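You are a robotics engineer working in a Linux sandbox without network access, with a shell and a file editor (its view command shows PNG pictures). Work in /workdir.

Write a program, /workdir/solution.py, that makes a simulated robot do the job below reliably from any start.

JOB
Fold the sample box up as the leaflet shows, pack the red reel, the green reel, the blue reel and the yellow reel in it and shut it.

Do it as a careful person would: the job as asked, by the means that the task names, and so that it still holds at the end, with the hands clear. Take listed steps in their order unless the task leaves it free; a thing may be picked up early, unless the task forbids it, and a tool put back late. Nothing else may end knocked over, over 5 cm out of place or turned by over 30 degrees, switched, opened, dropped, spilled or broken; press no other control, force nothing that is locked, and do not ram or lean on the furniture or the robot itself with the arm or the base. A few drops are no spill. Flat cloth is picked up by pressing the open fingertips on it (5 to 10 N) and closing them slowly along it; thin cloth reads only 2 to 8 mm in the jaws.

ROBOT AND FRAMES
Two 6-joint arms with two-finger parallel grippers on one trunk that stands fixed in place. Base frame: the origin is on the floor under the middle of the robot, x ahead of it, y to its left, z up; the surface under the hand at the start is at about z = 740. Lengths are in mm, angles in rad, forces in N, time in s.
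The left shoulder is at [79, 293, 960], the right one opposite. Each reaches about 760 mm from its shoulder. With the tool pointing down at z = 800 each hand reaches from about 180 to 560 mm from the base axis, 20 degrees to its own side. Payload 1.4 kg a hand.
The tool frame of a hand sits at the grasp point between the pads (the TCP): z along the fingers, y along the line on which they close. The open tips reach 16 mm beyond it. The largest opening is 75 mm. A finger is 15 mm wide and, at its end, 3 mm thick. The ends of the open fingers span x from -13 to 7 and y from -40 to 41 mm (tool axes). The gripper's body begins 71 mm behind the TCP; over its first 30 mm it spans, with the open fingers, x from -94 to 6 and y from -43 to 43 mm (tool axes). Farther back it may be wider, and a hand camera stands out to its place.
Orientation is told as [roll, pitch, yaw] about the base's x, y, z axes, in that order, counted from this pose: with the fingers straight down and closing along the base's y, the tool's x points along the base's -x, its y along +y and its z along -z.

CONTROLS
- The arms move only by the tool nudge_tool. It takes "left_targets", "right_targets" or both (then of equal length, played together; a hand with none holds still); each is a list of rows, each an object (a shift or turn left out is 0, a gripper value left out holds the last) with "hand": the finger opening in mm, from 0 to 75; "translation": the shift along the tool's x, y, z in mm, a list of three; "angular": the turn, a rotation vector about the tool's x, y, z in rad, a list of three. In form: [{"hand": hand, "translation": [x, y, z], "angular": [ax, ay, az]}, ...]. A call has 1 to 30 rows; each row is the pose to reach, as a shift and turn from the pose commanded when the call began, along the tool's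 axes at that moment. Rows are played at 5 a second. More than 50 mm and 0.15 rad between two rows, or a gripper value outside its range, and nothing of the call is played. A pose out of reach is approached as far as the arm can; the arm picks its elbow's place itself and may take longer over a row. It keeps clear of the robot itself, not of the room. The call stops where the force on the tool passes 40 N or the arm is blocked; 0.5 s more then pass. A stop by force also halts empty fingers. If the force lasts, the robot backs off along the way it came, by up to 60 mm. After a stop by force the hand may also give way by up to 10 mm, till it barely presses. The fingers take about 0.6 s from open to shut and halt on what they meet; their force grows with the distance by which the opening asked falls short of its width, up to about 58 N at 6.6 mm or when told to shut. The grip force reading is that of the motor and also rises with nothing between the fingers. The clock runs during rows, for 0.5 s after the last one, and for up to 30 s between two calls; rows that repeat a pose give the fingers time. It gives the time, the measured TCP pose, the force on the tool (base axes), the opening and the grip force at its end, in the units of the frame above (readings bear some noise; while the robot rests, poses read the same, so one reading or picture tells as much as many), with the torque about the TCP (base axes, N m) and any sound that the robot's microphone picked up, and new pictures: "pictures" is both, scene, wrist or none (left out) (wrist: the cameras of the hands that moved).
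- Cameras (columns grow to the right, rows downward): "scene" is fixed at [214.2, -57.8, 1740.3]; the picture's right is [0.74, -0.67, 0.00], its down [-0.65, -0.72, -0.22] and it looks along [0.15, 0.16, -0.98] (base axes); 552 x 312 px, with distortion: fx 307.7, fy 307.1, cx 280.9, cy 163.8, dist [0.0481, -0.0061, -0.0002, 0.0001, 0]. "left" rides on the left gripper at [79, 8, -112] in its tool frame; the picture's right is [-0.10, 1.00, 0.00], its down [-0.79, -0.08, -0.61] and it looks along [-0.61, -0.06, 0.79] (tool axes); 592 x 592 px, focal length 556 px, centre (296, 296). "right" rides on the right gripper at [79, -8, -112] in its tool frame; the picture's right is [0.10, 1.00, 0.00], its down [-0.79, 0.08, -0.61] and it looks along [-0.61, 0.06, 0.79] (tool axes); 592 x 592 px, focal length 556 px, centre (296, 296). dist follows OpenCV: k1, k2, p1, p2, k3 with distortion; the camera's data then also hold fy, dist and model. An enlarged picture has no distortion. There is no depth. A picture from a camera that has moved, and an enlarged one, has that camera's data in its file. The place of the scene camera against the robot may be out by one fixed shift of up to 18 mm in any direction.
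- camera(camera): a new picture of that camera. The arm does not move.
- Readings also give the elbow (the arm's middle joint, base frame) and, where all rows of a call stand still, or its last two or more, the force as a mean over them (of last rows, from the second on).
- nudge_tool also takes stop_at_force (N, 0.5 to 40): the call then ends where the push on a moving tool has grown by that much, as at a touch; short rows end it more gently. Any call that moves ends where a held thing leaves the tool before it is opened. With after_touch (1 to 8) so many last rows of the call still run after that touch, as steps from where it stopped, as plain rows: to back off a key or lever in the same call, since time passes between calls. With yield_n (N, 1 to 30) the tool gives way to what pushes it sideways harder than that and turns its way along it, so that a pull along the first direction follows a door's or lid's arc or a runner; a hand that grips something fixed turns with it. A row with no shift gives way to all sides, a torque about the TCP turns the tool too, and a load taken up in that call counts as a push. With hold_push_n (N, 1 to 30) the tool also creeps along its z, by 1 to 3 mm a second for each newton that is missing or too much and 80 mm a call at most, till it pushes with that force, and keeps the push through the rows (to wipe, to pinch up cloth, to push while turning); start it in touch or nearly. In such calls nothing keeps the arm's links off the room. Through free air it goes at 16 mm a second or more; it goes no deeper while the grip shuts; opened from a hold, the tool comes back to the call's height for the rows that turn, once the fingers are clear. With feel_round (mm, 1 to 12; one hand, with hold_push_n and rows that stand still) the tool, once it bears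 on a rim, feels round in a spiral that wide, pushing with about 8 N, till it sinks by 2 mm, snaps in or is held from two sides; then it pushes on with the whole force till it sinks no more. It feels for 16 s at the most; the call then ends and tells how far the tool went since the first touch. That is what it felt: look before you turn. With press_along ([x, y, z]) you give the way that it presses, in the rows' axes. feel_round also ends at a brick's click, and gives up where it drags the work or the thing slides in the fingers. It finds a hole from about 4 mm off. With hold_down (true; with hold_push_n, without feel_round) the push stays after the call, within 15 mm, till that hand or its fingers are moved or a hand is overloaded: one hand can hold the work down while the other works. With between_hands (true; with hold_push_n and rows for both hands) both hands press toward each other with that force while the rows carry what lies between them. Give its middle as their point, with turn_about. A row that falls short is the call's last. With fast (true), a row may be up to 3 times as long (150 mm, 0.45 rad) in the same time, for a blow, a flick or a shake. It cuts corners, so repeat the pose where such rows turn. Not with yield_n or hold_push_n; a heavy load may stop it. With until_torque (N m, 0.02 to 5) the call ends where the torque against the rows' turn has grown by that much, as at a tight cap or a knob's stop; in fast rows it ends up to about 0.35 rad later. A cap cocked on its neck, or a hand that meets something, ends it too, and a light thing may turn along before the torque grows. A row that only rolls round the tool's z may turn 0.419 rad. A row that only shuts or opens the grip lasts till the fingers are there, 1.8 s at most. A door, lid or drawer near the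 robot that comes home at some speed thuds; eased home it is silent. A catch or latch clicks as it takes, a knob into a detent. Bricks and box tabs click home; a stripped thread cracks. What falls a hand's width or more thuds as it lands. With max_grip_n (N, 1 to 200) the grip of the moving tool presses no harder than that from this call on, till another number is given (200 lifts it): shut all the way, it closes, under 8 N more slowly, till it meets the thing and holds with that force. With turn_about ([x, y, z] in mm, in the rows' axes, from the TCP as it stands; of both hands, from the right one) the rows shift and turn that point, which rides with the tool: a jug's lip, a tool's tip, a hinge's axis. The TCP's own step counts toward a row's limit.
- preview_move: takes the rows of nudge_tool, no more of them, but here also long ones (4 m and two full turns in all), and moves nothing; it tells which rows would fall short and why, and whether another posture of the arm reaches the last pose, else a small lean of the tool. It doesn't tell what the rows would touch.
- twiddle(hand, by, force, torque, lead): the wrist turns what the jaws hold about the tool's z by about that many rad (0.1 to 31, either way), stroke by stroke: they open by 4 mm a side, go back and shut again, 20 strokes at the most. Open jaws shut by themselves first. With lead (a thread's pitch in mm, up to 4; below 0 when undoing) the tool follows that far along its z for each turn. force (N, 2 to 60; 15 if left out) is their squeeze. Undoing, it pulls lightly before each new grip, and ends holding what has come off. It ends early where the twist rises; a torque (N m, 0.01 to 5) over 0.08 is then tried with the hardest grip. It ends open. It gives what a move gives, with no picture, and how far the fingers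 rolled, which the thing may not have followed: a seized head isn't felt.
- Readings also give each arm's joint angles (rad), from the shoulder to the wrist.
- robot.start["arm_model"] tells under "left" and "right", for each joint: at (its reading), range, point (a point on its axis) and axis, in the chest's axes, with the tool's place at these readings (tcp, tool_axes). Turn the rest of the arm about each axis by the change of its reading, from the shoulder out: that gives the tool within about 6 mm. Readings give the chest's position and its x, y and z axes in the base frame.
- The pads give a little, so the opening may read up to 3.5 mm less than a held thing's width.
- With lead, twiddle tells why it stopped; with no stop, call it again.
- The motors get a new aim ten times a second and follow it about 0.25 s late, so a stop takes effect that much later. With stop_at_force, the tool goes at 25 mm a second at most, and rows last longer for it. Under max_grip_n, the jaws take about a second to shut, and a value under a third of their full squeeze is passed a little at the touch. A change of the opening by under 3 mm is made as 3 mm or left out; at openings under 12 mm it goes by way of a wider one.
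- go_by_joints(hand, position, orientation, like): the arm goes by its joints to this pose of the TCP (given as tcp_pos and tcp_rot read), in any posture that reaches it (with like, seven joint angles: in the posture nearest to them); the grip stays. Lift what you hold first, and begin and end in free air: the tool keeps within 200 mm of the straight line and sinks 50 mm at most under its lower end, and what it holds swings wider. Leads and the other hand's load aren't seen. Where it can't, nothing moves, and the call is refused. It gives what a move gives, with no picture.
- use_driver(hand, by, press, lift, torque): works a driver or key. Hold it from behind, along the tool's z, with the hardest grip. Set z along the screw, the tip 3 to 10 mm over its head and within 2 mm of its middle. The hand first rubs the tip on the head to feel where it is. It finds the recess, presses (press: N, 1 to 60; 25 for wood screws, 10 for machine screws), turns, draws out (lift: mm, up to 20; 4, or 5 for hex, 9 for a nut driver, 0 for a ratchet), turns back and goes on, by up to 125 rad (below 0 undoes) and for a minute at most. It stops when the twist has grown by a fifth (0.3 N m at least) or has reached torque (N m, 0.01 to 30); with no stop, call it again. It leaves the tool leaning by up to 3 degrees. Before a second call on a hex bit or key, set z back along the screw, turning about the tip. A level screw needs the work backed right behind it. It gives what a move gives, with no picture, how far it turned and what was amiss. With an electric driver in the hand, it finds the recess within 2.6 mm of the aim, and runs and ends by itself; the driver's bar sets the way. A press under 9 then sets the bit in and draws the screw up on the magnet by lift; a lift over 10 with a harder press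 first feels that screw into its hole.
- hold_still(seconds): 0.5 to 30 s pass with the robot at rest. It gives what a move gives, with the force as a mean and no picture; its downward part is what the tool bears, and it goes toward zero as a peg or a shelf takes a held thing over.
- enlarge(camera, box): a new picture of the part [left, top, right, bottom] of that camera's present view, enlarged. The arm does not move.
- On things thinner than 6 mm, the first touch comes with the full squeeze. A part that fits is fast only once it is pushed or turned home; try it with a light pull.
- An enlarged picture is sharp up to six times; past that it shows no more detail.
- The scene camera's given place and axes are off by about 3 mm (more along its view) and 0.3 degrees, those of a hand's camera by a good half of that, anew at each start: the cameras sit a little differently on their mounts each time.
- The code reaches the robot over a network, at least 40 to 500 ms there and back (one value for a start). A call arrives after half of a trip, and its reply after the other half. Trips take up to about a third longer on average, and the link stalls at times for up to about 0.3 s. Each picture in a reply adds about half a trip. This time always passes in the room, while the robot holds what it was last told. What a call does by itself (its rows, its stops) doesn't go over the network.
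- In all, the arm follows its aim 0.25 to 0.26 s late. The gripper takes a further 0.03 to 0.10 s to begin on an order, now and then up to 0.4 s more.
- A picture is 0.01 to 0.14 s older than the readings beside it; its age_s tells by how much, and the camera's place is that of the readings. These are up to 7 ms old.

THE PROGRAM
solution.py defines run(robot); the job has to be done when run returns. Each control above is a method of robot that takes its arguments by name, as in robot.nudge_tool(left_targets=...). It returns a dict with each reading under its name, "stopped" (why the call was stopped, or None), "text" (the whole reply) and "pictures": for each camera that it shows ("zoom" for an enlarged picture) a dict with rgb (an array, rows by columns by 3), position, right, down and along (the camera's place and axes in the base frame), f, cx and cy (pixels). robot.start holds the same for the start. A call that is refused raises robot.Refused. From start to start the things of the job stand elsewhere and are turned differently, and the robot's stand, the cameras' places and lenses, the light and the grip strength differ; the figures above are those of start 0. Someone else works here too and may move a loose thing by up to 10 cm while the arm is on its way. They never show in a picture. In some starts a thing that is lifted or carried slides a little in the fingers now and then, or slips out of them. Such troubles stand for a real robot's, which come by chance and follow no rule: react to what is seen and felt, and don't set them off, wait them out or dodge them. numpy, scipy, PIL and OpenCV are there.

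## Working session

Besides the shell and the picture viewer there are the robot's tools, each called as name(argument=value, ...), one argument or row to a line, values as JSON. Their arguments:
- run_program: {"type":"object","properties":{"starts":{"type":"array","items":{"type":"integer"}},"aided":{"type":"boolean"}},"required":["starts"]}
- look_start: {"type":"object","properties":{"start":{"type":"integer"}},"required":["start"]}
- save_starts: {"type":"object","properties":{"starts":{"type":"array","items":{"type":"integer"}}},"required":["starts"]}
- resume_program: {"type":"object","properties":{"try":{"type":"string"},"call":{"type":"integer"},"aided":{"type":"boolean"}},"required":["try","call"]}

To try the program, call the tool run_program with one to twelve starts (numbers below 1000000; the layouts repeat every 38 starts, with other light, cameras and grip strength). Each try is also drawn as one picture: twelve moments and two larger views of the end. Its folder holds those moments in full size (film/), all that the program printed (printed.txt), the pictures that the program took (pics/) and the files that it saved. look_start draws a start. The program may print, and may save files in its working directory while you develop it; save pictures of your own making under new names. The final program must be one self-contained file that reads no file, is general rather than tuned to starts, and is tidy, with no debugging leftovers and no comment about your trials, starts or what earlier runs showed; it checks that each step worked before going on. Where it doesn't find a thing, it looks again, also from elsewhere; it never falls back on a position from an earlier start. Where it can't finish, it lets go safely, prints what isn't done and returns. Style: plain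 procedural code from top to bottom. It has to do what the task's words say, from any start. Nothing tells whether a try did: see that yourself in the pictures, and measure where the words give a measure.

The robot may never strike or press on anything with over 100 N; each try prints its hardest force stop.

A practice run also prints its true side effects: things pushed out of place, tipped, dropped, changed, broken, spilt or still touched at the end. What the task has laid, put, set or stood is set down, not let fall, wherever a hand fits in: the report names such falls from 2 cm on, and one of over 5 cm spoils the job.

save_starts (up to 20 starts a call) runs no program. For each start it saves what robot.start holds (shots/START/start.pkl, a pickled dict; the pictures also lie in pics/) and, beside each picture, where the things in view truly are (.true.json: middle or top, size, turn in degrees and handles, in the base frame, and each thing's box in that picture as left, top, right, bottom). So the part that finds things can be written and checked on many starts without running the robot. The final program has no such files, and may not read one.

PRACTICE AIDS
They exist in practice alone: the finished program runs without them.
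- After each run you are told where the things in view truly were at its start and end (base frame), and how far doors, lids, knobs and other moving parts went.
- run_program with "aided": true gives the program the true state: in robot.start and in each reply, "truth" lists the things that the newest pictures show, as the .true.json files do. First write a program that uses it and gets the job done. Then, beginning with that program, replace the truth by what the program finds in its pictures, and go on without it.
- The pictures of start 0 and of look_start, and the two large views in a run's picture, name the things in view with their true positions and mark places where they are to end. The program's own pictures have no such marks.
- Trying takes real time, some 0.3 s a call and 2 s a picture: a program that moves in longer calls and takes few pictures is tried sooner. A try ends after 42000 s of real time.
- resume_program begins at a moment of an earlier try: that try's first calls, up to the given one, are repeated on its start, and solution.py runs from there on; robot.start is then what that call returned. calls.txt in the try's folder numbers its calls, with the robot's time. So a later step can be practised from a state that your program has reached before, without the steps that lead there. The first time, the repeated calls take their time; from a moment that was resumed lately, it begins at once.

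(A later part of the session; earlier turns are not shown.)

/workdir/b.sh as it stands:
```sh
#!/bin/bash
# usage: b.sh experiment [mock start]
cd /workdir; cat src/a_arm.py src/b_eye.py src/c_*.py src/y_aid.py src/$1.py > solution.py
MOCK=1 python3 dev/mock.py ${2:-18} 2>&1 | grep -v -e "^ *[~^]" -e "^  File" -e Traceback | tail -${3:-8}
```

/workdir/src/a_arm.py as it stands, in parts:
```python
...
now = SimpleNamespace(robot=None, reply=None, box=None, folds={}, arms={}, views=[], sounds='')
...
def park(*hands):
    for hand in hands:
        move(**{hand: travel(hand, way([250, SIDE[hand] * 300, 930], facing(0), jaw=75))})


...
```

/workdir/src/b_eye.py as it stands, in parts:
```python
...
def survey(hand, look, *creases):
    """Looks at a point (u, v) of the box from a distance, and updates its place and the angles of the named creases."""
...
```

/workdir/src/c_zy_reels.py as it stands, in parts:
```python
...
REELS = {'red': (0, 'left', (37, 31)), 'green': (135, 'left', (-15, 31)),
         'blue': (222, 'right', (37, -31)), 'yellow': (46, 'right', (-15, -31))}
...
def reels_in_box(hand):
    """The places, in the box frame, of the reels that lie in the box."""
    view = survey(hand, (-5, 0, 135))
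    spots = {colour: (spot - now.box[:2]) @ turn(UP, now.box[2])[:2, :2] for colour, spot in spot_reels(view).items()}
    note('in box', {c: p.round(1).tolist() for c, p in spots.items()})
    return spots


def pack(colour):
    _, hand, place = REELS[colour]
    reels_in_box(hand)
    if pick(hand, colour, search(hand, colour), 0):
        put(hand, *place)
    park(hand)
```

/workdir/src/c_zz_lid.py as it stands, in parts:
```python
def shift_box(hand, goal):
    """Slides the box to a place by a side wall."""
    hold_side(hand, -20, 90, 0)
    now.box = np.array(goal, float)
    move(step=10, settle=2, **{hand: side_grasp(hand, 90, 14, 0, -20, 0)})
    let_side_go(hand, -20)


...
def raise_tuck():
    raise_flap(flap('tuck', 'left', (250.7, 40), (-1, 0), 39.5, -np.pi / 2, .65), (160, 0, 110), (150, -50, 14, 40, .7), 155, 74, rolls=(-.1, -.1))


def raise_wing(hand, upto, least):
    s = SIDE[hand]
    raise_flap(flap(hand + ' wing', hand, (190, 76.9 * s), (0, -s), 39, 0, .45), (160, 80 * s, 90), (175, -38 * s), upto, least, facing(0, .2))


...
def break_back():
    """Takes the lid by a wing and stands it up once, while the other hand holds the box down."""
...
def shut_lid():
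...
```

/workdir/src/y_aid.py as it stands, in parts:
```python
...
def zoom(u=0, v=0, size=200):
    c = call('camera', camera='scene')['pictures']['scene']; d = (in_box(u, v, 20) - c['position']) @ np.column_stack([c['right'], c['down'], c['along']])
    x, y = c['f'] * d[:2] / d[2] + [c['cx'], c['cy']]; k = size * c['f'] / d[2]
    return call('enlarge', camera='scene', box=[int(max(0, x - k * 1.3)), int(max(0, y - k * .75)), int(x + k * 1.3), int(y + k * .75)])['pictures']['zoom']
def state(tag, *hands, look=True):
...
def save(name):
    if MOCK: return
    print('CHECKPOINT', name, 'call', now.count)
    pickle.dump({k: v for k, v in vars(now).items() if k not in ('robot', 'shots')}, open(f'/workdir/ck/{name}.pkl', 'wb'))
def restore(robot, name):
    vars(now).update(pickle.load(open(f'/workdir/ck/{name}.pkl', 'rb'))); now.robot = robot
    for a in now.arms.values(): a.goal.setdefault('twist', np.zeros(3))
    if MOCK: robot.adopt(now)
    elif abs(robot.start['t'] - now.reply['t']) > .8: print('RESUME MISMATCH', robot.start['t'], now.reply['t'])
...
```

```bash
cd /workdir; cat src/c_steps.py src/c_z_front.py
```

```text
# ---------------------------------------------------------------- steps

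TIP = (4, 0, 16)
EVERY = 80


def slide(hand, goal, u):
    """Slides the box to a place under two fingertips that press on a flat panel."""
    def at(z, push=0):
        return way(in_box(u, 0, z), with_box(facing(0, .3)), TIP, -UP * push, 75)

    move(**{hand: travel(hand, at(30), 850)})
    move(step=8, **{hand: [at(2), at(2, 6)]})
    now.box = np.array(goal)
    move(step=10, **{hand: at(2, 6)})
    work(hand, [at(2)] * 2, down=6)
    move(**{hand: [stay(hand, (0, 0, 0)), at(70)]})


def flap(name, hand, hinge, inward, length, heading, lean):
    inward = np.array([*inward, 0.0])
    axes = facing(heading, lean)
    return SimpleNamespace(name=name, hand=hand, hinge=np.array([*hinge, CARD]), inward=inward, length=length,
                           axes=axes, sense=np.sign(axes[:, 1] @ inward))


def astride(f, finger, across, z, roll, gap, push=0, jaw=None, rows=None):
    """The open hand astride a crease, with its inner (1) or outer (-1) fingertip or their middle (0)
    so far inside the crease and over the card, rolled inwards."""
    return way(in_box(*(f.hinge + f.inward * across + UP * z)), with_box(turn(np.cross(UP, f.inward), roll) @ f.axes),
               (4, finger * f.sense * (gap / 2 + 1.5), 16), -UP * push, gap if jaw is None else jaw, rows)


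def break_crease(f, upto=50, push=27):
    """One fingertip holds the blank down while the other takes the flap by its edge and lifts it."""
    hand, out = f.hand, -f.length - 8
    move(options=dict(max_grip_n=15), **{hand: astride(f, -1, out, 10, -.05, 74)})
    move(step=6, **{hand: [astride(f, -1, out, -CARD - .5, -.05, 74), astride(f, -1, out, -CARD, -.05, 74, 3),
                           astride(f, 0, out + 38.5, -1.4, -.026, 74, 14)]})
    now.arms[hand].goal['jaw'] = 0
    move(**{hand: astride(f, 0, out + 42, -1.4, -.026, 74, push, 0, 4)})
    inside = opening(hand) + 1.5 - f.length
    ways = []
    for angle in np.radians(np.arange(0, upto + 1, 2.5)):
        y, z = inside + f.length * np.cos(angle), f.length * np.sin(angle) - 1.4
        roll = np.arctan2(z, y) + .01
        ways.append(astride(f, 1, inside, 0, roll, np.hypot(y, z) - 1.5, push, 0, 1))
    move(**{hand: ways}); state('rolled', hand)
    gap = now.arms[hand].goal['jaw'] = opening(hand)
    move(**{hand: [astride(f, 1, inside, 0, roll, gap, rows=3), astride(f, 1, inside, 8, roll, 75), astride(f, 0, -10, 60, 0, 74)]})
    if gap > f.length:
        now.folds[f.name] = 22


def hold_down(hand, u, v, push=14, jaw=40, lean=.5, z=2):
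    """Presses the blank on the table with two open fingertips, leaning away from the other hand."""
    axes = with_box(facing(-1.4 * SIDE[hand], lean))
    move(**{hand: travel(hand, way(in_box(u, v, 58 + z), axes, TIP, jaw=jaw), 840)})
    move(step=12, **{hand: [way(in_box(u, v, z), axes, TIP), way(in_box(u, v, z), axes, TIP, -UP * push)]})


def lift_off(hand, height=70):
    w = now.arms[hand].goal
    move(**{hand: [way(w['at'], w['axes'], w['tip']), way(w['at'] + UP * height, w['axes'], w['tip'])]})


def work(hand, ways, holder=None, most=16, every=3, down=None, least=None):
    """Takes a hand through waypoints with whatever push they need, while the holder takes that push up."""
    held = holder and now.arms[holder].goal
    for i, w in enumerate(ways):
        push = needed_push(hand, most)
        if least is not None:
            push = push + least * max(0, 1 - push @ least / (least @ least))
        paths = {hand: dict(w, push=push if down is None else np.r_[push[:2], -down])}
        if holder:
            level = paths[hand]['push'] * [1, 1, 0] * .7
            paths[holder] = dict(held, push=held['push'] * UP - level, twist=-np.cross(w['at'] - held['at'], level) * UP)
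        move(**paths)
        if (len(ways) - 1 - i) % every == 0: state('w %s %s' % ((turn(UP, -now.box[2]) @ (w['at'] - in_box(0, 0, 0))).round(), paths[hand]['push'].round(1)), hand)


def stay(hand, push):
    """The waypoint where a hand has really got to."""
    w = now.arms[hand].goal
    return dict(w, at=w['at'] - lag(hand), push=np.array(push, float), twist=np.zeros(3), rows=3)


def ease_off(hand, ways, holder):
    """Takes a hand back through waypoints while its push dies away."""
    push, held = now.arms[hand].goal['push'], now.arms[holder].goal
    move(**{hand: [dict(w, push=push * max(0, 1 - 2 * i / len(ways))) for i, w in enumerate(ways, 1)],
            holder: dict(held, push=held['push'] * UP, twist=np.zeros(3), rows=len(ways) // 2)})


def sweep(f, upto, holder, gap=32, rolls=(-.15, -.48)):
    """The outer finger's pad takes the raised flap by its edge and carries it over, then its tip presses it down."""
    hand, start = f.hand, now.folds[f.name]

    def pad(across, z, roll):
        axes = with_box(turn(np.cross(UP, f.inward), roll) @ f.axes)
        return way(in_box(*(f.hinge + f.inward * across + UP * (z - CARD / 2))), axes, (4, -f.sense * gap / 2, 16), jaw=gap)

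    def on_arc(degrees):
        a, roll = np.radians(degrees), np.interp(degrees, [70, 135], rolls)
        out, normal = np.array([-np.cos(a), np.sin(a)]), np.array([np.sin(a), np.cos(a)])
        depth = np.interp(degrees, [50, 85], [min(f.length * np.sin(np.radians(start)) - 4, 12), 11])
        along = out if a > np.pi / 2 + roll else np.array([np.sin(roll), np.cos(roll)])
        return pad(*(out * f.length - normal * CARD / 2 - along * depth), roll)

    first = on_arc(start)
    outside = dict(first, at=first['at'] - with_box(f.inward) * 9)
    move(step=12, **{hand: [raised(outside, 40), outside, first, dict(first, push=with_box(f.inward) * 2)]})
    work(hand, [on_arc(a) for a in np.arange(start + 3, 70, 6)], holder, 8, every=EVERY, least=with_box(f.inward) * 2)
    work(hand, [on_arc(a) for a in np.r_[np.arange(max(start + 3, 72), upto, 6), upto, upto]], holder, 8, every=EVERY)
    ease_off(hand, [on_arc(a) for a in np.arange(upto, 55, -8)] + [pad(-f.length * .6, f.length + 25, rolls[0])], holder)


def truth_folds(name, guess):
    state('now'); now.folds = {**now.folds, name: guess, **true_folds()} if not MOCK else dict(now.folds, **{name: guess})


def raise_flap(f, look, hold, upto, least, axes=None, **k):
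    """Breaks a flap's crease and folds it so far over that it springs back to about upright."""
    hand, other = f.hand, HAND_ON[-SIDE[f.hand]]
    survey(hand, look)
    for _ in range(5):
        move(**{hand: travel(hand, astride(f, 0, -10, 70, 0, 74), 840)})
        if now.folds.get(f.name, 0) < 12:
            break_crease(f)
            survey(hand, look); state('now')
            if MOCK: now.folds[f.name] = 22
        else:
            hold_down(other, *hold)
            sweep(SimpleNamespace(**{**vars(f), 'axes': f.axes if axes is None else axes}), upto, other, **k)
            lift_off(other); park(other)
            survey(hand, look, f.name); state('now')
            if MOCK: now.folds[f.name] = least + 5
            if now.folds[f.name] >= least:
                return park(hand)
    raise Trouble(f'the {f.name} does not stay up')


def on_panel(name, folds, at, fingers, spine, tip=(0, 0, 16), push=(0, 0, 0), jaw=None):
    """A waypoint told in the flat blank's axes and carried along by a folded panel.

    The fingers point along `fingers`, and their straight backs look as nearly as they can along `spine`.
    """
    R, shift = panel_pose(name, {**now.folds, **folds})
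    z = np.array(fingers) / np.linalg.norm(fingers)
    y = np.cross(z, spine) / np.linalg.norm(np.cross(z, spine))
    return way(in_box(*(R @ at + shift)), with_box(R @ np.column_stack([np.cross(y, z), y, z])), tip, with_box(R @ push), jaw)


def raised(w, height, **changes):
    return dict(w, at=w['at'] + UP * height, **changes)


def grip(hand, w, force):
    """Shuts the fingers at a waypoint and tells the opening that is left."""
    now.arms[hand].goal['jaw'] = 0
    move(settle=2, options=dict(max_grip_n=force), **{hand: dict(w, jaw=0, rows=5)})
    return opening(hand)


def fold_ear(hand, end, first, upto, lean, spine=1, radius=41):
    """Pinches an ear and turns it about its crease; end is -1 in front and 1 behind."""
    s, name = SIDE[hand], f"{hand} {'front' if end < 0 else 'back'} ear"

    def at(angle, jaw, h=26):
        return on_panel(name, {name: angle}, (end * (68.2 + radius), s * (81.5 + h), 0), (end * np.sin(lean), -s * np.cos(lean), 0), -end * X * spine, jaw=jaw)

    first = max(first, now.folds.get(name, 0))
    while upto > 45 and not in_reach(hand, at(upto, 0)):
        upto -= 2
    note(name, upto)
    move(**{hand: travel(hand, at(first, 36, 75))})
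    move(step=15, **{hand: at(first, 36)})
    grip(hand, at(first, 0), 16)
    move(**{hand: [at(a, 0) for a in np.linspace(first, upto, int((upto - first) / 6))]})
    rest = max(first, upto * .53)
    move(**{hand: [at(a, 0) for a in np.linspace(upto, rest + 15, 6)] + [at(rest + 5, 30), at(rest, 30, 80)]})
    truth_folds(name, rest)


def squeeze_ear(hand, end, upto=172, radius=38, h=26):
    """One finger backs the side wall while the other sweeps the ear round and presses it flat."""
    s, name = SIDE[hand], f"{hand} {'front' if end < 0 else 'back'} ear"
    edge, farthest = (7, 30) if end > 0 else (-19, 20)

    def at(angle, force=0, h=h, clear=0):
        a = np.radians(angle)
        inner = np.sin(a) * min(radius, farthest / max(np.cos(a), .1)) - np.interp(angle, [50, 90, 120], [10, 0, -1.5])
        gap = max(inner + 2 + clear, 15 if angle < 90 else 0)
        beyond = min(radius * np.cos(a), farthest) + 1.5 * np.sin(a)
        return on_panel(hand + ' side', {}, (end * (68.2 + beyond), s * (81.5 + h), inner + np.interp(angle, [90, 130], [0, 4])), (0, -s, 0), -X,
                        (edge, -s * gap / 2, 16), force * np.array([-end * np.sin(a) ** .5, 0, max(0, np.cos(a))]), gap)

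    start = now.folds[name] - 18
    move(**{hand: travel(hand, at(start, 0, 75, 10))})
    move(step=15, **{hand: [at(start, 0, h, 10)] + [at(a, 1.3, h, np.interp(a, [110, 135], [10, 0])) for a in np.linspace(start, min(upto, 165), 20)]})
    if upto > 165:
        grip(hand, at(175), 12)
    state('squeezed', hand)
    rest = .59 * upto - 7
    move(**{hand: [at(a) for a in np.linspace(upto - 4, rest - 16, 24)] + [at(rest - 19, 0, 80, 6)]})
    truth_folds(name, rest)


def fold_ears(hand, front=172):
    other = HAND_ON[-SIDE[hand]]
    hold_down(other, -5, 52 * SIDE[other], 12)
    fold_ear(hand, -1, 0, 66, 0, -1, 46); squeeze_ear(hand, -1, front)
    fold_ear(hand, 1, 0, 60, 0); squeeze_ear(hand, 1)
    lift_off(other); park(*HANDS)


def swung(w, pitch, shift=0, height=0, push=(0, 0, 0), twist=0):
    """A waypoint carried along with the box, which is tipped nose down about its front crease, shifted and raised."""
    R, centre = turn(with_box(Y), -np.radians(pitch)), in_box(-71.6, 0, 0)
    return way(centre + R @ (w['at'] - centre) + with_box([shift, 0, height]), R @ w['axes'], w['tip'], with_box(push), w['jaw'],
               twist=with_box(-Y) * twist)


def side_grasp(hand, angle, h=12, jaw=0, u=-48, lean=-.25):
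    s, name = SIDE[hand], hand + ' side'
    return on_panel(name, {name: angle}, (u, s * (81.5 + h), 0), (np.sin(lean), -s * np.cos(lean), 0), -X, jaw=jaw)


def break_front(hand, place, upto=68):
    """Takes the box by a side wall and tips it on to its nose, so that the table bends the front wall up."""
    angle = now.folds[hand + ' side']
    move(**{hand: travel(hand, side_grasp(hand, angle, 75, 30))})
    move(step=15, **{hand: side_grasp(hand, angle, jaw=30)})
    grip(hand, side_grasp(hand, angle), 200); state('grip', hand)
    held = side_grasp(hand, 84)
    nearest = max(place, now.table_edge + 175)

    def tipped(degrees, load=1):
        shift = max(nearest, np.interp(degrees, [5, 30, 56], [345, 395, 445])) - now.box[0]
        down = np.interp(degrees, [0, 15, 30], [6, 6, 4]) * load
        return swung(held, degrees, shift, 0, (load * (15 < degrees < 56) * 1.5, 0, -down), np.interp(degrees, [0, 10, 25], [100, 500, 300]) * load)

    move(step=10, **{hand: [held, tipped(0, 0)]})
    move(**{hand: [tipped(a) for a in np.linspace(0, upto, 24)]}); state('tip', hand)
    move(**{hand: [tipped(a, np.interp(a, [upto / 2, upto], [0, .8])) for a in np.linspace(upto, 0, 18)]})
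    now.box = np.array([place, *now.box[1:]])
    move(step=10, **{hand: [side_grasp(hand, 84), side_grasp(hand, 76), side_grasp(hand, 74, jaw=30), side_grasp(hand, 74, 75, 30, lean=0)]})
    truth_folds('front', upto / 2 - 3)


def hold_side(hand, u=45, upright=92, push=16, lean=0):
    """Pinches a side wall, sets it upright and presses the box on the table by it."""
    angle = now.folds[hand + ' side']
    move(**{hand: travel(hand, side_grasp(hand, angle, 75, 30, u, lean))})
    move(step=15, **{hand: side_grasp(hand, angle, 14, 30, u, lean)})
    grip(hand, side_grasp(hand, angle, 14, 0, u, lean), 200)
    w = side_grasp(hand, upright, 14, 0, u, lean)
    move(step=10, **{hand: [dict(w, push=-UP * push / 3), dict(w, push=-UP * push)]})


def let_side_go(hand, u=45):
    move(**{hand: [side_grasp(hand, 90, 14, 0, u, 0), side_grasp(hand, 88, 14, 30, u, 0), side_grasp(hand, 88, 75, 30, u, 0)]})


def course(keys, step):
    """Rows of numbers a step apart along the line through the key rows, measured by their first two columns."""
    keys = np.array(keys, float)
    length = np.r_[0, np.linalg.norm(np.diff(keys[:, :2], axis=0), axis=1).cumsum()]
    return np.column_stack([np.interp(np.linspace(0, length[-1], int(length[-1] / step) + 2), length, column) for column in keys.T])


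def at_front(hand, finger, u, z, roll=0, jaw=0, lean=.68):
    """The far (1) or near (-1) fingertip of a hand that works on the front wall from its side."""
    s, lean = SIDE[hand], np.interp(u, [-150, -80], [.3, lean])
    return way(in_box(u, s * 46, z), with_box(turn(Y, roll) @ facing(-s * np.pi / 2, lean)), (4, finger * s * jaw / 2, 16), jaw=jaw)


def roll_front(hand):
    """The near finger's pad stands the front wall up and wipes the inner wall over."""
    other, rest = HAND_ON[-SIDE[hand]], now.folds['front']

    def behind(angle, back=0, up=0):
        depth, roll, a = np.interp(angle, [45, 90], [13, 24]), np.interp(angle, [50, 90], [-.15, .1]), np.radians(angle)
        return at_front(hand, -1, -69 - 102 * np.cos(a) - depth * np.tan(roll) - back, 1.4 + 102 * np.sin(a) - depth + up, roll, 40)

    def through(keys):
        return [at_front(hand, -1, *row) for row in course(keys, 3.5)]

    move(step=12, options=dict(max_grip_n=200), **{hand: travel(hand, behind(rest, 12, 50)) + [behind(rest, 12), behind(rest)]})
    work(hand, [behind(angle) for angle in np.linspace(rest + 3, 90, 12)], other, 6, every=20)
    work(hand, through([(-68, 80, .1, 40), (-58, 79, .1, 40), (-49, 73, .1, 40), (-43, 63, .1, 40), (-40, 53, .1, 40), (-39, 44, .1, 25),
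                        (-39, 38, .1, 15)]), other, every=5)
    move(**{hand: stay(hand, -UP * 6), other: stay(other, -UP * 10)}); tab('stay', hand)
    let_side_go(other); tab('free', hand)
    save('half7')


def lock_front(hand):
    """The far fingertip takes the inner wall over and turns it down, and a rolling pinch sets its tabs in their slots."""
    other, s = HAND_ON[-SIDE[hand]], SIDE[hand]

    def pinch(angle, roll=.12, clear=0, up=0, push=0, shut=False):
        a = np.radians(angle)
        u, z = -66 + 35 * np.cos(a) + 1.5 * np.sin(a), 51.5 - 35 * np.sin(a) + 1.5 * np.cos(a)
        jaw = (u + 73.5) * np.cos(roll) + (50 - z) * np.sin(roll) + clear
        axes = with_box(turn(Y, roll) @ facing(-s * np.pi / 2, .55))
        return way(in_box(u, s * 42, z + up), axes, (6, s * jaw / 2, 16), -UP * push, 0 if shut else jaw)

    move(step=12, options=dict(max_grip_n=25), **{hand: travel(hand, pinch(22, 0, 16, 40), 860) + [pinch(22, 0, 16)]}); tab('over', hand, other)
    move(**{hand: [pinch(a, .05, 12, push=np.interp(a, [22, 30], [0, 4])) for a in (26, 30, 34)], other: stay(other, -UP * 2)}); tab('took', hand, other)
    lift_off(other, 60); tab('alone', hand); park(other)
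    for a in np.arange(38, 84, 6):
        move(**{hand: pinch(a, .12, np.interp(a, [34, 52], [12, 0]), push=4)})
        if a in (50, 68, 80): tab('arc %d' % a, hand)
    grip(hand, pinch(90, push=4), 25); tab('pinched', hand); save('home7')
    for roll in .2, .28, .36:
        move(**{hand: dict(pinch(90, roll, up=-(roll - .12) * 12, push=7, shut=True), rows=3)}); tab('roll %.2f' % roll, hand)
    move(**{hand: [pinch(90, .12, shut=True), pinch(90, 0, 25), pinch(90, 0, 25, 70)]})
```

```bash
cd /workdir; cat src/c_zy_reels.py src/c_zz_lid.py; cat src/y_aid.py; for i in 1 2 3 4 5 6 7; do echo "--- e$i"; cat src/e$i.py; done
```

```text
# ---------------------------------------------------------------- the reels

REEL_WIDTH, REEL_TOP = 54, 23
# Reel: its hue, the hand on its side and its place in the box.
REELS = {'red': (0, 'left', (37, 31)), 'green': (135, 'left', (-15, 31)),
         'blue': (222, 'right', (37, -31)), 'yellow': (46, 'right', (-15, -31))}


def spot_reels(view):
    """Where a hand's camera sees reels: each is found by its dark hole and named by the hue round that."""
    eye, axes = pose = camera_pose(view)
    middle, steps = eye + axes[:, 2] * (TABLE + REEL_TOP - eye[2]) / axes[2, 2], np.arange(-280, 280, .8)
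    grid = np.stack(np.meshgrid(middle[0] + steps, middle[1] + steps, TABLE + REEL_TOP), -1)[:, :, 0]
    rgb = cv2.GaussianBlur(np.float32(view['rgb']), (0, 0), .8) * past_fingers(view)[..., None]
    plan = sample(rgb, project(view, pose, grid))
    ring = np.abs(np.hypot(*np.mgrid[-12:13, -12:13]) - 11) < .7
    bright = plan.max(2)
    holes = cv2.erode(bright, np.uint8(ring), borderValue=0) > 1.7 * cv2.blur(bright, (5, 5)) + 12
    found = {}
    for column, row in cv2.connectedComponentsWithStats(np.uint8(holes))[3][1:]:
        around = np.median(cv2.getRectSubPix(plan, ring.shape, (column, row))[ring], axis=0)
        hue, saturation, _ = cv2.cvtColor(np.float32([[around]]) / 255, cv2.COLOR_RGB2HSV)[0, 0]
        for colour, (own, _, _) in REELS.items():
            if saturation > .15 and abs((hue - own + 180) % 360 - 180) < (12 if own < 90 else 30):
                found[colour] = grid[0, 0, :2] + .8 * np.array([column, row])
    note('reels', {c: p.round(1).tolist() for c, p in found.items()})
    return found


def at_reel(spot, heading, up=0, back=0, jaw=None, push=0):
    """The fingers on both sides of a reel, leaning so that they take up least room."""
    return way([*spot[:2], TABLE + 9 + up], facing(heading, .35), (0, 0, 16 + back), -UP * push, jaw)


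def search(hand, colour):
    """Looks for a reel on a hand's side of the table and in the box."""
    s = SIDE[hand]
    for x, y in (370, 300), (270, 300), (450, 400), (450, 200), (300, 420), (300, 180), (520, 300), (330, 40), (450, 40):
        look_at(hand, [x, s * y, TABLE], 200)
        spot = spot_reels(shoot(hand)).get(colour)
        if spot is not None:
            return spot
    raise Trouble(f'the {colour} reel is not to be seen')


def heading_for(hand, spot, attempt):
    """A heading at which the hand can take a reel and stays off the robot's platform."""
    reach = spot - now.arms[hand].points[0][:2]
    headings = np.arctan2(reach[1], reach[0]) - SIDE[hand] * np.array([0, .7, -.7, 1.2, -1.2, 1.6, -1.6])
    good = [heading for heading in headings if spot[0] - 135 * np.cos(heading) - 60 * abs(np.sin(heading)) > 172
            and all(in_reach(hand, at_reel(spot, heading, *offset)) for offset in ((0, 0), (0, 75), (125, 0)))]
    if not good:
        raise Trouble(f'a reel at {spot.round()} is out of reach')
    return good[attempt % len(good)]


def pick(hand, colour, spot, attempt):
    """Looks at a reel from close by until it is under the fingers and takes it; tells whether it is held."""
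    for _ in range(4):
        heading = heading_for(hand, spot, attempt)
        move(settle=2, **{hand: travel(hand, at_reel(spot, heading, 0, 75, 75), 835)})
        last, spot = spot, spot_reels(shoot(hand)).get(colour)
        if spot is None:
            spot = search(hand, colour)
        elif np.linalg.norm(spot - last) < 12:
            move(step=15, **{hand: [at_reel(spot, heading, 22), at_reel(spot, heading)]})
            width = grip(hand, at_reel(spot, heading), 25)
            if abs(width - REEL_WIDTH + 1) < 5:
                move(step=15, **{hand: at_reel(spot, heading, 70)})
                return opening(hand) > REEL_WIDTH - 6
            move(**{hand: [at_reel(spot, heading, jaw=75), at_reel(spot, heading, 70)]})
            break
    return False


def put(hand, u, v):
    """Lowers the held reel where there is room, slides it to its place and lets go."""
    heading, start = now.box[2], in_box(u - 12, v, 0)
    move(**{hand: travel(hand, at_reel(start, heading, 65), 835)})
    move(step=8, **{hand: [at_reel(start, heading, 1), at_reel(in_box(u, v, 0), heading, 0), at_reel(in_box(u, v, 0), heading, -1, push=1)]})
    jaw = now.arms[hand].goal['jaw'] = opening(hand) + 7
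    move(step=12, **{hand: [dict(at_reel(in_box(u, v, 0), heading, jaw=jaw), rows=3), at_reel(in_box(u, v, 0), heading, 70)]})


def reels_in_box(hand):
    """The places, in the box frame, of the reels that lie in the box."""
    view = survey(hand, (-5, 0, 135))
    spots = {colour: (spot - now.box[:2]) @ turn(UP, now.box[2])[:2, :2] for colour, spot in spot_reels(view).items()}
    note('in box', {c: p.round(1).tolist() for c, p in spots.items()})
    return spots


def pack(colour):
    _, hand, place = REELS[colour]
    reels_in_box(hand)
    if pick(hand, colour, search(hand, colour), 0):
        put(hand, *place)
    park(hand)


def shift_box(hand, goal):
    """Slides the box to a place by a side wall."""
    hold_side(hand, -20, 90, 0)
    now.box = np.array(goal, float)
    move(step=10, settle=2, **{hand: side_grasp(hand, 90, 14, 0, -20, 0)})
    let_side_go(hand, -20)


def press_top(hand):
    """Presses the rolled top of the front wall level."""
    def top(z, push=0):
        return way(in_box(-67, 0, z), with_box(facing(0, .05)), (0, 0, 16), -UP * push, 60)

    move(**{hand: travel(hand, top(70), 850)})
    move(step=6, **{hand: [top(52), top(52, 20), top(52, 20)]})
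    move(**{hand: [top(52), top(80)]})


def raise_tuck():
    raise_flap(flap('tuck', 'left', (250.7, 40), (-1, 0), 39.5, -np.pi / 2, .65), (160, 0, 110), (150, -50, 14, 40, .7), 155, 74, rolls=(-.1, -.1))


def raise_wing(hand, upto, least):
    s = SIDE[hand]
    raise_flap(flap(hand + ' wing', hand, (190, 76.9 * s), (0, -s), 39, 0, .45), (160, 80 * s, 90), (175, -38 * s), upto, least, facing(0, .2))


def wing_grasp(back, jaw=0, h=26):
    R, shift = panel_pose('left wing', {'back': back, 'left wing': now.folds['left wing']})
    return way(in_box(*(R @ [178, 76.9 + h, 0] + shift)), with_box(facing(0, np.interp(back, [0, 85], [.2, 1.1]))), (-2, 0, 4), jaw=jaw)


def break_back():
    """Takes the lid by a wing and stands it up once, while the other hand holds the box down."""
    hold_down('right', -10, -24, 20, 24, .7)
    move(left=travel('left', wing_grasp(0, 40, 80), 850))
    move(step=12, left=wing_grasp(0, 40))
    grip('left', wing_grasp(0), 8); state('wing', 'left')
    work('left', [wing_grasp(angle) for angle in np.arange(4, 89, 4)], 'right', 5, every=7)
    ease_off('left', [wing_grasp(angle) for angle in np.arange(84, 38, -4)], 'right')
    move(left=[wing_grasp(38, 30), wing_grasp(38, 30, 85)])
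    lift_off('right'); park(*HANDS)
    now.folds['back'] = 35


def behind_lid(angle, clear=0, up=0, push=0):
    """The far finger's pad behind the lid's far end, with the back wall and the lid turned by so much together."""
    back = min(angle, 90)
    R, shift = panel_pose('lid', {'back': back, 'lid': angle - back})
    end = R @ [250.7, np.interp(angle, [130, 155], [30, 40]), -CARD / 2] + shift
    down = R @ [-20, 0, 0] if angle > 90 else np.array([0, 0, -np.interp(angle, [45, 80], [14, 20])])
    axes = with_box(facing(-np.pi / 2, np.interp(angle, [30, 80], [.95, .65])))
    return way(in_box(*(end + down + [clear, 0, up])), axes, (4, 31, 16), -UP * push, 62)


def before_front(u, v, z):
    """The right hand's shut fingers, leaning away from the lid, with their far side at a point."""
    return way(in_box(u, v, z), with_box(turn(Y, -.52) @ facing(np.pi / 2, .68)), (4, -3, 16), jaw=0)


def beside_wing(angle, v):
    """The right hand's shut fingers, pointing at the right wing from outside."""
    R, shift = panel_pose('lid', {'back': 90, 'lid': angle - 90})
    return way(in_box(*(R @ [205, v, 27] + shift)), with_box(facing(np.pi / 2, 1.05)), (-8, 0, 16), jaw=0)


def push_lid(angles, guide=None, back=0):
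    """Takes the lid through the angles with the left hand, while the right hand guides a flap."""
    for angle in angles:
        paths = dict(left=dict(behind_lid(angle, back), push=needed_push('left', 4)))
        move(**paths, **({'right': guide(angle)} if guide else {}))
    state('lid %d' % angle, 'left', 'right')


def shut_lid():
    start = now.folds['back']
    grip('right', now.arms['right'].goal, 200)
    move(step=12, right=travel('right', before_front(-83, 10, 70), 850) + [before_front(-83, 10, 36), before_front(-75, 10, 36)])
    move(step=15, left=travel('left', behind_lid(start, 14, 50), 915) + [behind_lid(start, 14), behind_lid(start)]); state('behind', 'left', 'right')
    push_lid(np.arange(start + 3, 126, 3)); push_lid([128]); save('over7')
    aside = before_front(-90, -120, 80)
    move(right=[before_front(-80, 5, 33), before_front(-83, -50, 36), aside, beside_wing(128, -115)])
    move(step=6, right=beside_wing(128, -76)); state('wing', 'left', 'right')
    push_lid(np.arange(130, 141, 2.5), lambda angle: beside_wing(angle, -76))
    push_lid(np.arange(142.5, 151, 2.5), lambda angle: beside_wing(angle, -76))
    move(right=[beside_wing(150, -115), aside, before_front(-90, -45, 70)]); state('free', 'left', 'right')
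    push_lid([153, 156, 158], back=4); save('guide7')
    move(step=8, right=before_front(-49, -45, 70)); state('tuck', 'left', 'right')
    push_lid(np.arange(160, 171, 2.5), back=4)
    move(step=8, right=before_front(-85, -45, 70)); park('right')
    push_lid(np.arange(172, 181, 2)); save('down7')
    move(left=dict(behind_lid(180, push=12), rows=5)); state('pressed', 'left')
    move(left=dict(behind_lid(180, -6), rows=6))
    move(step=3, left=behind_lid(180, -12, 20)); state('off', 'left')
    park('left')

# ================================================================ development aids
import pickle, os, time
np.set_printoptions(precision=2, suppress=True, linewidth=190)
NAMES = {'inner wall': 'inner', 'wall top': 'top', 'front wall': 'front', 'back wall': 'back', 'left lid wing': 'left wing', 'right lid wing': 'right wing', 'lid flap': 'tuck'}
_call = call
now.count = 0; now.truth = []; now.shots = []
MOCK = bool(os.environ.get('MOCK'))
def call(control, **a):
    r = _call(control, **a); now.count += 1
    if r.get('truth'): now.truth = r['truth']
    odd = [l for l in r['text'].split('\n') if not l.startswith(('left_', 'right_', 'chest', 't:', 'left joints', 'right joints')) and l.strip()]
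    if odd and control == 'nudge_tool': print('   TEXT', now.count, odd)
    return r
def note(*a):
    if not MOCK: print('  .', *a)
def true_box():
    if MOCK and now.box is not None: return now.box
    for t in now.truth:
        if t['name'] == 'sample box': return np.array([t['centre'][0], t['centre'][1], np.radians((t['yaw'] + 180) % 180 - 90)])
    return now.box
def true_folds():
    out = {}
    for t in now.truth:
        if 'now' in t and t['name'].startswith('sample box '):
            n = t['name'][11:]; out['tuck' if 'tuck' in n else NAMES.get(n, n)] = t['now']
    return out
def scene(): call('camera', camera='scene')
def zoom(u=0, v=0, size=200):
    c = call('camera', camera='scene')['pictures']['scene']; d = (in_box(u, v, 20) - c['position']) @ np.column_stack([c['right'], c['down'], c['along']])
    x, y = c['f'] * d[:2] / d[2] + [c['cx'], c['cy']]; k = size * c['f'] / d[2]
    return call('enlarge', camera='scene', box=[int(max(0, x - k * 1.3)), int(max(0, y - k * .75)), int(x + k * 1.3), int(y + k * .75)])['pictures']['zoom']
def state(tag, *hands, look=True):
    if MOCK: return
    if look: scene()
    s = f'{tag} #{now.count}'
    for h in hands:
        w = now.arms[h].goal; p, R = tool_pose(h)
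        s += f" {h[0]} e{(turn(UP, now.box[2]).T @ (p + R @ w['tip'] - w['at'])).round().astype(int).tolist()} F{np.round(now.reply[h + '_force']).astype(int).tolist()} o{opening(h)} g{now.reply[h + '_grasp_force']:.0f}".replace(', ', ',')
    b = [t for t in now.truth if t['name'] == 'sample box']
    if b: s += f" | {b[0]['centre'][0]:.0f},{b[0]['centre'][1]:.0f},{b[0]['centre'][2]:.0f} y{b[0]['yaw'] + 90:.0f} t{b[0]['tilt']}"
    seen = vars(now).setdefault('shown', {}); new = {n: a for n, a in true_folds().items() if abs(a - seen.get(n, 0)) > 1.5}; seen.update(new)
    s += ' ' + ' '.join((''.join(w[0] for w in n.split()) if ' ' in n else n) + f'={a:.0f}' for n, a in sorted(new.items()))
    print(s, now.sounds); now.sounds = ''
def save(name):
    if MOCK: return
    print('CHECKPOINT', name, 'call', now.count)
    pickle.dump({k: v for k, v in vars(now).items() if k not in ('robot', 'shots')}, open(f'/workdir/ck/{name}.pkl', 'wb'))
def restore(robot, name):
    vars(now).update(pickle.load(open(f'/workdir/ck/{name}.pkl', 'rb'))); now.robot = robot
    for a in now.arms.values(): a.goal.setdefault('twist', np.zeros(3))
    if MOCK: robot.adopt(now)
    elif abs(robot.start['t'] - now.reply['t']) > .8: print('RESUME MISMATCH', robot.start['t'], now.reply['t'])
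if MOCK:
    match_outline = lambda *a: True
    fit_errors = lambda *a: []
    study = lambda hand: shoot(hand); place_box = lambda *a: True; crease_angle = lambda v, n: now.folds.get(n, 0)

_aims = aims
now.room = 9
def aims(hand, rows):
    out = _aims(hand, rows); w = min(out, key=lambda r: r.room)
    if MOCK and w.room < .04: print('   room', hand, now.count, round(w.room, 3), w.goal['at'].round(), w.aim)
    return out

def room(hand, w):
    arm = now.arms[hand]; p = w['at'] - w['axes'] @ w['tip']; q = posture(hand, p, w['axes']); q, miss = inverse(arm, p, w['axes'], q)
    r = np.minimum(q - arm.limits[:, 0], arm.limits[:, 1] - q)
    return f'{r.min():5.2f}j{r.argmin()}' if miss < 1 else '  far  '
if MOCK:
    needed_push = lambda hand, most, gain=.7: np.zeros(3)
    if os.environ.get('NOPUSH'): STIFFNESS = STIFFNESS * 1000

def tab(tag, *hands):
    if MOCK: return
    f = {}
    for c in ('scene', 'right', 'left'):
        call('camera', camera=c); f.update(true_folds())
        if c == 'scene': state(tag, *hands, look=False)
        if {'front', 'top', 'inner'} <= set(f): break
    if {'front', 'top', 'inner'} <= set(f):
        R, s = panel_pose('inner', f); print('      f/t/i', f['front'], f['top'], f['inner'], 'tab', (R @ [-173.9, 0, 0] + s)[[0, 2]].round(1))
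    else: print(f)

RECT = {'base': (-71.6, 71.5, -81.5, 81.5), 'front': (-119.7, -71.6, -81.8, 81.8), 'top': (-126.4, -119.7, -78.2, 78.2), 'inner': (-171, -126.4, -77, 77),
        'back': (71.5, 119.6, -80.8, 80.8), 'lid': (119.6, 250.7, -76.9, 76.9), 'tuck': (250.7, 290.2, -65, 65), 'left side': (-68.2, 68.2, 81.5, 128.1),
        'left front ear': (-127, -68.2, 84, 126.4), 'left back ear': (68.2, 122.6, 84, 126.4), 'left wing': (150, 235, 76.9, 115.8)}
RECT.update({n.replace('left', 'right'): (a, b, -d, -c) for n, (a, b, c, d) in RECT.items() if 'left' in n})
def hull_points(o):
    t = np.linspace(0, 1, 39)[:, None]; out = []
    for s in 1, -1:
        a = np.array([[7, o / 2, 16], [7, o / 2 + 3, 16], [-8, o / 2 + 3, 16], [-8, o / 2, 16]]); b = np.array([[7, o / 2, -60], [7, o / 2 + 27, -60], [-80, o / 2 + 27, -60], [-80, o / 2, -60]])
        for i in range(4):
            for k in np.linspace(0, 1, 7)[:-1]:
                out.append(((a[i] * (1 - k) + a[(i + 1) % 4] * k) * (1 - t) + (b[i] * (1 - k) + b[(i + 1) % 4] * k) * t) * [1, s, 1])
    g = lambda x, y, z: np.stack(np.meshgrid(x, y, z), -1).reshape(-1, 3)
    w = max(o / 2 + 27, 43)
    out += [g(np.linspace(-94, 7, 18), np.linspace(-w, w, 18), [-62, -75]), g([-60, -30, 7], np.linspace(-65, 65, 20), [-80, -100]), g(np.linspace(60, 100, 8), np.linspace(-30, 30, 10), [-105, -125])]
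    return np.concatenate(out)
def clearance(p, R, o, folds, limit=12):
    P = (hull_points(o) @ R.T + p - in_box(0, 0, 0)) @ turn(UP, now.box[2]); H = hull_points(o); out = {}
    for n, (a, b, c, d) in RECT.items():
        Q, s = panel_pose(n, folds); L = (P - s) @ Q
        e = np.abs(L - [(a + b) / 2, (c + d) / 2, 0]) - [(b - a) / 2, (d - c) / 2, 1.4]
        dist = np.linalg.norm(e.clip(0), axis=1) + e.max(1).clip(max=0)
        if dist.min() < limit: out[n] = f'{dist.min():.0f}@{H[dist.argmin()].round().astype(int).tolist()}'.replace(' ', '')
    if P[:, 2].min() < limit: out['table'] = f'{P[:, 2].min():.0f}'
    return out
def clear_way(w, folds, o=None, limit=12): return clearance(w['at'] - w['axes'] @ w['tip'], w['axes'], w['jaw'] if o is None else o, {**now.folds, **folds}, limit)

_shoot = shoot
def shoot(hand):
    v = _shoot(hand)
    if not MOCK:
        now.shots.append(dict(view=v, arms=pickle.loads(pickle.dumps(now.arms)), box=now.box, folds=dict(now.folds), truth=now.truth, count=now.count))
        pickle.dump(now.shots, open('views.pkl', 'wb'))
    return v
if MOCK:
    def spot_reels(view):
        r = [np.array(t['centre'][:2]) for f in ('scene', 'left', 'right') for t in __import__('json').load(open(f"/workdir/shots/{__import__('sys').argv[1]}/pics/000_{f}.true.json"))['things'] if t['name'] == 'reel']
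        r = sorted({tuple(p) for p in r}, key=lambda p: -p[1])
        return dict(zip(REELS, map(np.array, r)))
    _grip = grip
    def grip(hand, w, force):
        o = _grip(hand, w, force)
        if w['tip'][2] == 16 and abs(w['at'][2] - 749) < .1: o = now.reply[hand + '_opening'] = now.arms[hand].goal['jaw'] = 53
        return o
--- e1
def run(robot):
    set_up(robot); park(*HANDS); scene(); now.box = true_box() + [5, -4, .01]
    m = calibrate()
    save('cal7')
    u = float(np.clip(350 - now.box[0], 10, 45))
    for hand in HANDS:
        s = SIDE[hand]
        raise_flap(flap(hand + ' side', hand, (u, 81.5 * s), (0, -s), 46.6, 0, .2), (u - 10, -48 * s), 143, last=9)
        park(hand)
    park(*HANDS); zoom(); save('sides7')
--- e2
def run(robot):
    restore(robot, 'cal7'); now.table_edge = 120
    for hand in HANDS:
        s = SIDE[hand]; u = np.clip(350 - now.box[0], 10, 45)
        raise_flap(flap(hand + ' side', hand, (u, 81.5 * s), (0, -s), 46.6, 0, .2), (u - 10, -48 * s), 138)
        park(*HANDS)
    save('sides7')
    for hand in HANDS:
        fold_ears(hand, 172 if hand == 'left' else 128)
    save('ears7')
    break_front('left', 378); state('put'); now.box = true_box()
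    hold_side('left'); state('held', 'left'); now.box = true_box(); save('held7')
    roll_front('right'); state('off')
    let_side_go('left'); state('free'); park(*HANDS); zoom()
    save('rolled7')
--- e3
def run(robot):
    restore(robot, 'sides7')
    for hand in 'right', 'left':
        other = HAND_ON[-SIDE[hand]]
        hold_down(other, -5, 52 * SIDE[other], 12)
        fold_ear(hand, -1, 0, 66, 0, -1, 46); squeeze_ear(hand, -1)
        fold_ear(hand, 1, 0, 60, 0); squeeze_ear(hand, 1)
        lift_off(other); park(*HANDS)
    zoom(); save('ears7')
    now.table_edge = 306 - 205
    held = break_front('left'); zoom()
    save('front7')
--- e4
import re
def run(robot):
    set_up(robot); park(*HANDS)
    rng = np.random.default_rng(1); out = []; t0 = time.time()
    while len(out) < (3 if MOCK else 1400) and time.time() - t0 < 1500:
        P = {}
        for h in HANDS:
            s = SIDE[h]
            R = turn(X, -s * rng.uniform(-.15, .35)) @ turn(Y, rng.uniform(-.3, .3)) @ facing(-s * rng.choice([0, 0, 1.57, 1.57, rng.uniform(-.6, 2.1)]), rng.uniform(-.1, .6))
            P[h] = np.array([rng.uniform(290, 440), s * rng.uniform(10, 80), rng.uniform(765, 850)]), R, float(rng.choice([0, 0, 40, 75]))
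        if any(room(h, way(p + Y * SIDE[h] * d, R))[:4].strip() in ('far',) or float(room(h, way(p + Y * SIDE[h] * d, R))[:5]) < .03 for h, (p, R, j) in P.items() for d in (0, 150) if 'far' not in room(h, way(p + Y * SIDE[h] * d, R))): continue
        mover = rng.choice(HANDS); a = {}
        for h, (p, R, jaw) in P.items():
            p0, R0 = now.arms[h].sent
            pts = [p + Y * SIDE[h] * 230, p - Y * SIDE[h] * 120] if h == mover else [p, p]
            a[h + '_targets'] = [dict(translation=(R0.T @ (q - p0)).tolist(), angular=vector(R0.T @ R).tolist(), hand=jaw) for q in pts]
        try: out.append((P, str(mover), robot.preview_move(**a)['text']))
        except robot.Refused as e: print(e); break
    if not MOCK: pickle.dump((out, now.arms), open('/workdir/ck/pairs.pkl', 'wb'))
    print(len(out), time.time() - t0, out[0][-1][:400])
--- e5
def run(robot):
    restore(robot, 'lock7'); now.folds.update({'right front ear': 90, 'left front ear': 90, 'inner': 92, 'top': 87})
    raise_tuck(); raise_wing('left', 170, 85); save('tuck7'); raise_wing('right', 132, 58); save('flaps7')
    break_back(); survey('left', (-5, 0, 135)); state('broken')
    shift_box('left', (376, 0, 0)); park('left')
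    global note; n = note; note = lambda *a: None
    for colour in REELS: pack(colour)
    note = n
    reels_in_box('left'); survey('left', (125, 0, 120), 'back'); park('left'); state('packed'); save('packed7')
    shut_lid(); zoom(0, 0, 100); state('end')
--- e6
def run(robot):
    restore(robot, 'lifted7'); now.folds.update({'left wing': 90, 'right wing': 90, 'tuck': 90})
    f = lambda d, *k: {n: v for n, v in d.items() if n not in ('front', 'top', 'inner', 'right front ear') + k}
    for v, z, lean, roll in (48, 35, .85, 0), (56, 37, .85, 0), (54, 39, .95, 0), (48, 35, .85, .2), (48, 35, .85, -.2), (56, 37, .85, .2):
        w = way(in_box(-68.3, -v, z), with_box(turn(Y, roll) @ facing(np.pi / 2, lean)), TIP)
        print(v, z, lean, roll, room('right', w))
        for a in 25, 35, 45, 55: print('   ', a, f(clear_way(w, {'back': 90, 'lid': a}, 9, 14)))
    for b in 70, 80, 90: print(b, clear_way(way(in_box(-18, -36, 23), with_box(facing(1.4, .8)), TIP), {'back': b, 'lid': 0}, 24))
--- e7
def run(robot):
    restore(robot, 'sides7'); now.count = 0
    now.box = np.array(eval(os.environ['B'])); now.folds = {'left side': 87, 'right side': 87}
    for hand in HANDS: fold_ears(hand)
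```

```bash
cd /workdir; cat > src/e5.py <<'E'
def run(robot):
    restore(robot, 'lock7'); now.folds.update({'right front ear': 90, 'left front ear': 90, 'inner': 92, 'top': 87})
    raise_tuck(); raise_wing('left', 170, 85); save('tuck7'); raise_wing('right', 132, 58); save('flaps7')
    survey('left', (-5, 0, 135)); shift_box('left', (356, 0, 0)); survey('left', (-5, 0, 135))
    break_back(); survey('left', (-5, 0, 135)); state('broken')
    shift_box('left', (376, 0, 0)); park('left')
    global note; n = note; note = lambda *a: None
    for colour in REELS: pack(colour)
    note = n
    reels_in_box('left'); survey('left', (125, 0, 120), 'back'); park('left'); state('packed'); save('packed7')
    shut_lid(); zoom(0, 0, 100); state('end')
E
./b.sh e5 7 20; cat dev/mock.py | head -120; cat gap.sh
```

```text
   ARMS 55 9 [[449.0, 91.0, 825.0], [439.0, -36.0, 813.0]] ([(3, -84, 65, -62), (3, -84, 65, -62)], [498.0, 23.0, 913.0])
   ARMS 102 10 [[444.0, 38.0, 842.0], [451.0, -86.0, 825.0]] ([(3, -76, 39, -45), (3, -84, 65, -62)], [480.0, -4.0, 917.0])
   ARMS 141 -19 [[313.0, 4.0, 880.0], [340.0, -25.0, 840.0]] ([(1, 75, -11, 11), (1, -86, -17, -3)], [403.0, -65.0, 1055.0])
   ARMS 142 -9 [[313.0, 4.0, 880.0], [267.0, -100.0, 698.0]] ([(3, -24, 23, -29), (1, -74, 11, -17)], [336.0, -62.0, 906.0])
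   ARMS 143 -9 [[313.0, 4.0, 880.0], [267.0, -100.0, 698.0]] ([(3, -24, 23, -29), (1, -74, 11, -17)], [336.0, -62.0, 906.0])
   room left 511 0.03 [459.  -3. 885.] [0.61 1.14 0.37 1.51 1.65 0.59]
mock ok 309 calls
import sys,pickle,json,runpy,numpy as np,os
sys.path.insert(0,'/workdir/dev')
exec(open('/workdir/dev/kin.py').read())
from links import *
HAND=np.load('/workdir/ck/hand.npy')
def near(B,k):
    (a,ra),(b,rb)=B;d=np.linalg.norm(a[k][:,None]-b[k],axis=2)-ra[:,None]-rb;i,j=np.unravel_index(d.argmin(),d.shape);H=np.r_[HAND,HAND[HAND[:,1]==1]]
    return [(int(H[n,0]),*H[n,2:5].round().astype(int).tolist()) for n in(i,j)],a[k][i].round().tolist()
class Refused(Exception):pass
class Mock:
    Refused=Refused
    def __init__(s,n):
        s.start=pickle.load(open(f'/workdir/shots/{n}/start.pkl','rb'));s.r=dict(s.start);s.m={h:make_model(s.start,h) for h in('left','right')}
        s.truth=json.load(open(f'/workdir/shots/{n}/pics/000_scene.true.json'))['things'];s.start['truth']=s.truth;s.n=0
        s.pose={h:(np.array(s.r[h+'_tcp_pos']),rpy(s.r[h+'_tcp_rot'])) for h in s.m}
        s.q={h:ik(s.m[h],*s.pose[h],np.array(s.r[h+'_joint angles'])[JOINTS])[0] for h in s.m}
    def out(s,pics=()):
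        s.n+=1;r=dict(s.r,truth=s.truth,stopped=None,text='',pictures={k:s.start['pictures'].get(k,s.start['pictures']['scene']) for k in pics})
        for h in s.m:
            q=np.zeros(7);q[JOINTS]=s.q[h];r[h+'_joint angles']=q.tolist();r[h+'_tcp_pos']=s.pose[h][0].tolist();r[h+'_tcp_rot']=to_rpy(s.pose[h][1]).tolist()
        s.r=r;return r
    def nudge_tool(s,**a):
        hs=[h for h in s.m if h+'_targets' in a];T={h:[(s.q[h],*s.pose[h],s.r[h+'_opening'])] if h not in hs else [] for h in s.m}
        for h in hs:
            rows=a[h+'_targets'];assert 1<=len(rows)<=30;p0,R=s.pose[h];last=s.pose[h];bad=set();gap=99;where=[]
            for w in rows:
                p=p0+R@w.get('translation',[0,0,0]);Rn=R@Rot.from_rotvec(w.get('angular',[0,0,0])).as_matrix()
                assert np.linalg.norm(p-last[0])<=50 and np.linalg.norm(rotvec(last[1].T@Rn))<=.15,'long row';last=p,Rn
                s.q[h],e,mg=ik(s.m[h],p,Rn,s.q[h])
                if e>1 or mg.min()<0:bad.add(f'limit j{mg.argmin()}' if mg.min()<0 else 'reach')
                o=w.get('hand',s.r[h+'_opening']);assert 0<=w.get('hand',0)<=75;o=69 if o==0 and s.r[h+'_opening']>=66 and p[2]<765 else max(o,2.5);s.r[h+'_opening']=o
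                T[h].append((s.q[h],p,Rn,o));c=o/2+3.5;V=np.array([[7,c,16],[-8,c,16],[7,c+23,-60],[-80,c+23,-60],[-94,max(c+23,43),-75],[7,72,-100],[86,45,-108],[100,20,-125],[7,20,-100]])
                V=np.r_[V,V*[1,-1,1]]@Rn.T+p;t=np.linspace(0,1,12)[:,None,None];n=len(V)//2
                P=np.concatenate([(V[[i,i+n]]*t+V[[j,j+n]]*(1-t)).reshape(-1,3) for i,j in[(0,2),(1,3),(3,4),(2,5),(6,7),(6,8)]])
                z=P[(P[:,2]>775)&(P[:,2]<856),0]
                if len(z) and z.min()<166:gap,where=min((gap,where),(z.min()-164,p.round().tolist()));bad.add('platform')
            if bad:print('   MOCK',s.n,h,bad,round(gap),where or p.round())
            s.pose[h]=last
        B=[]
        for h,t in T.items():
            t=t*(len(rows)//len(t));fs=[link_frames(s.m[h]['pt'],s.m[h]['ax'],s.m[h]['at'],*r[:3]) for r in t]
            B.append(balls(HAND,(np.array([[f[0] for f in g] for g in fs]),np.array([[f[1] for f in g] for g in fs])),np.array([r[3] for r in t]),h))
        g=gaps(*B)
        if g.min()<float(os.environ.get('GAP',10)):print('   ARMS',s.n,round(g.min()),[T[h][min(g.argmin(),len(T[h])-1)][1].round().tolist() for h in T],near(B,g.argmin()))
        k=a.get('pictures');return s.out({'wrist':hs,'both':hs+['scene'],'scene':['scene']}.get(k,()))
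    def go_by_joints(s,hand,position,orientation,like=None):
        s.pose[hand]=np.array(position),rpy(orientation);s.q[hand]=ik(s.m[hand],*s.pose[hand],s.q[hand],200)[0];return s.out()
    def adopt(s,now):
        s.r=dict(now.reply);s.truth=now.truth
        for h,a in now.arms.items():
            s.pose[h]=a.sent;s.q[h]=a.aim.copy();s.m[h]=dict(at=a.zero,lim=a.limits,pt=a.points,ax=a.axes,p=a.tcp,R=a.tool)
    def camera(s,camera):return s.out([camera])
    def enlarge(s,camera,box):return s.out(['zoom'])
    def hold_still(s,seconds):return s.out()
    def preview_move(s,**a):return s.out()
os.makedirs('/tmp/mock',exist_ok=True);os.chdir('/tmp/mock')
g=runpy.run_path('/workdir/solution.py');G=g['run'].__globals__
for k in():
    if k in G:G[k]=lambda *a,**k:None
m=Mock(int(sys.argv[1]));g['run'](m);print('mock ok',m.n,'calls')
#!/bin/bash
# least arm gaps, commanded and actual, and other flags
cd /workdir; for n in "" 1; do NOPUSH=$n GAP=${3:-25} ./b.sh $1 ${2:-7} 400 > /tmp/gap.txt; echo "nopush=$n: $(grep ARMS /tmp/gap.txt | awk '{printf "%s:%s ",$2,$3}')"; [ -z "$n" ] && grep -v ARMS /tmp/gap.txt | tail -${4:-8}; done
```

```bash
cd /workdir; sed -i "s/shift_box('left', (356, 0, 0)); survey('left', (-5, 0, 135))/shift_box('left', (356, 0, 0)); survey('left', (-5, 0, 135)); park('left')/" src/e5.py; ./b.sh e5 7 20
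```

```text
   ARMS 55 9 [[449.0, 91.0, 825.0], [439.0, -36.0, 813.0]] ([(3, -84, 65, -62), (3, -84, 65, -62)], [498.0, 23.0, 913.0])
   ARMS 102 10 [[444.0, 38.0, 842.0], [451.0, -86.0, 825.0]] ([(3, -76, 39, -45), (3, -84, 65, -62)], [480.0, -4.0, 917.0])
   room left 512 0.03 [459.  -3. 885.] [0.61 1.14 0.37 1.51 1.65 0.59]
mock ok 310 calls
```

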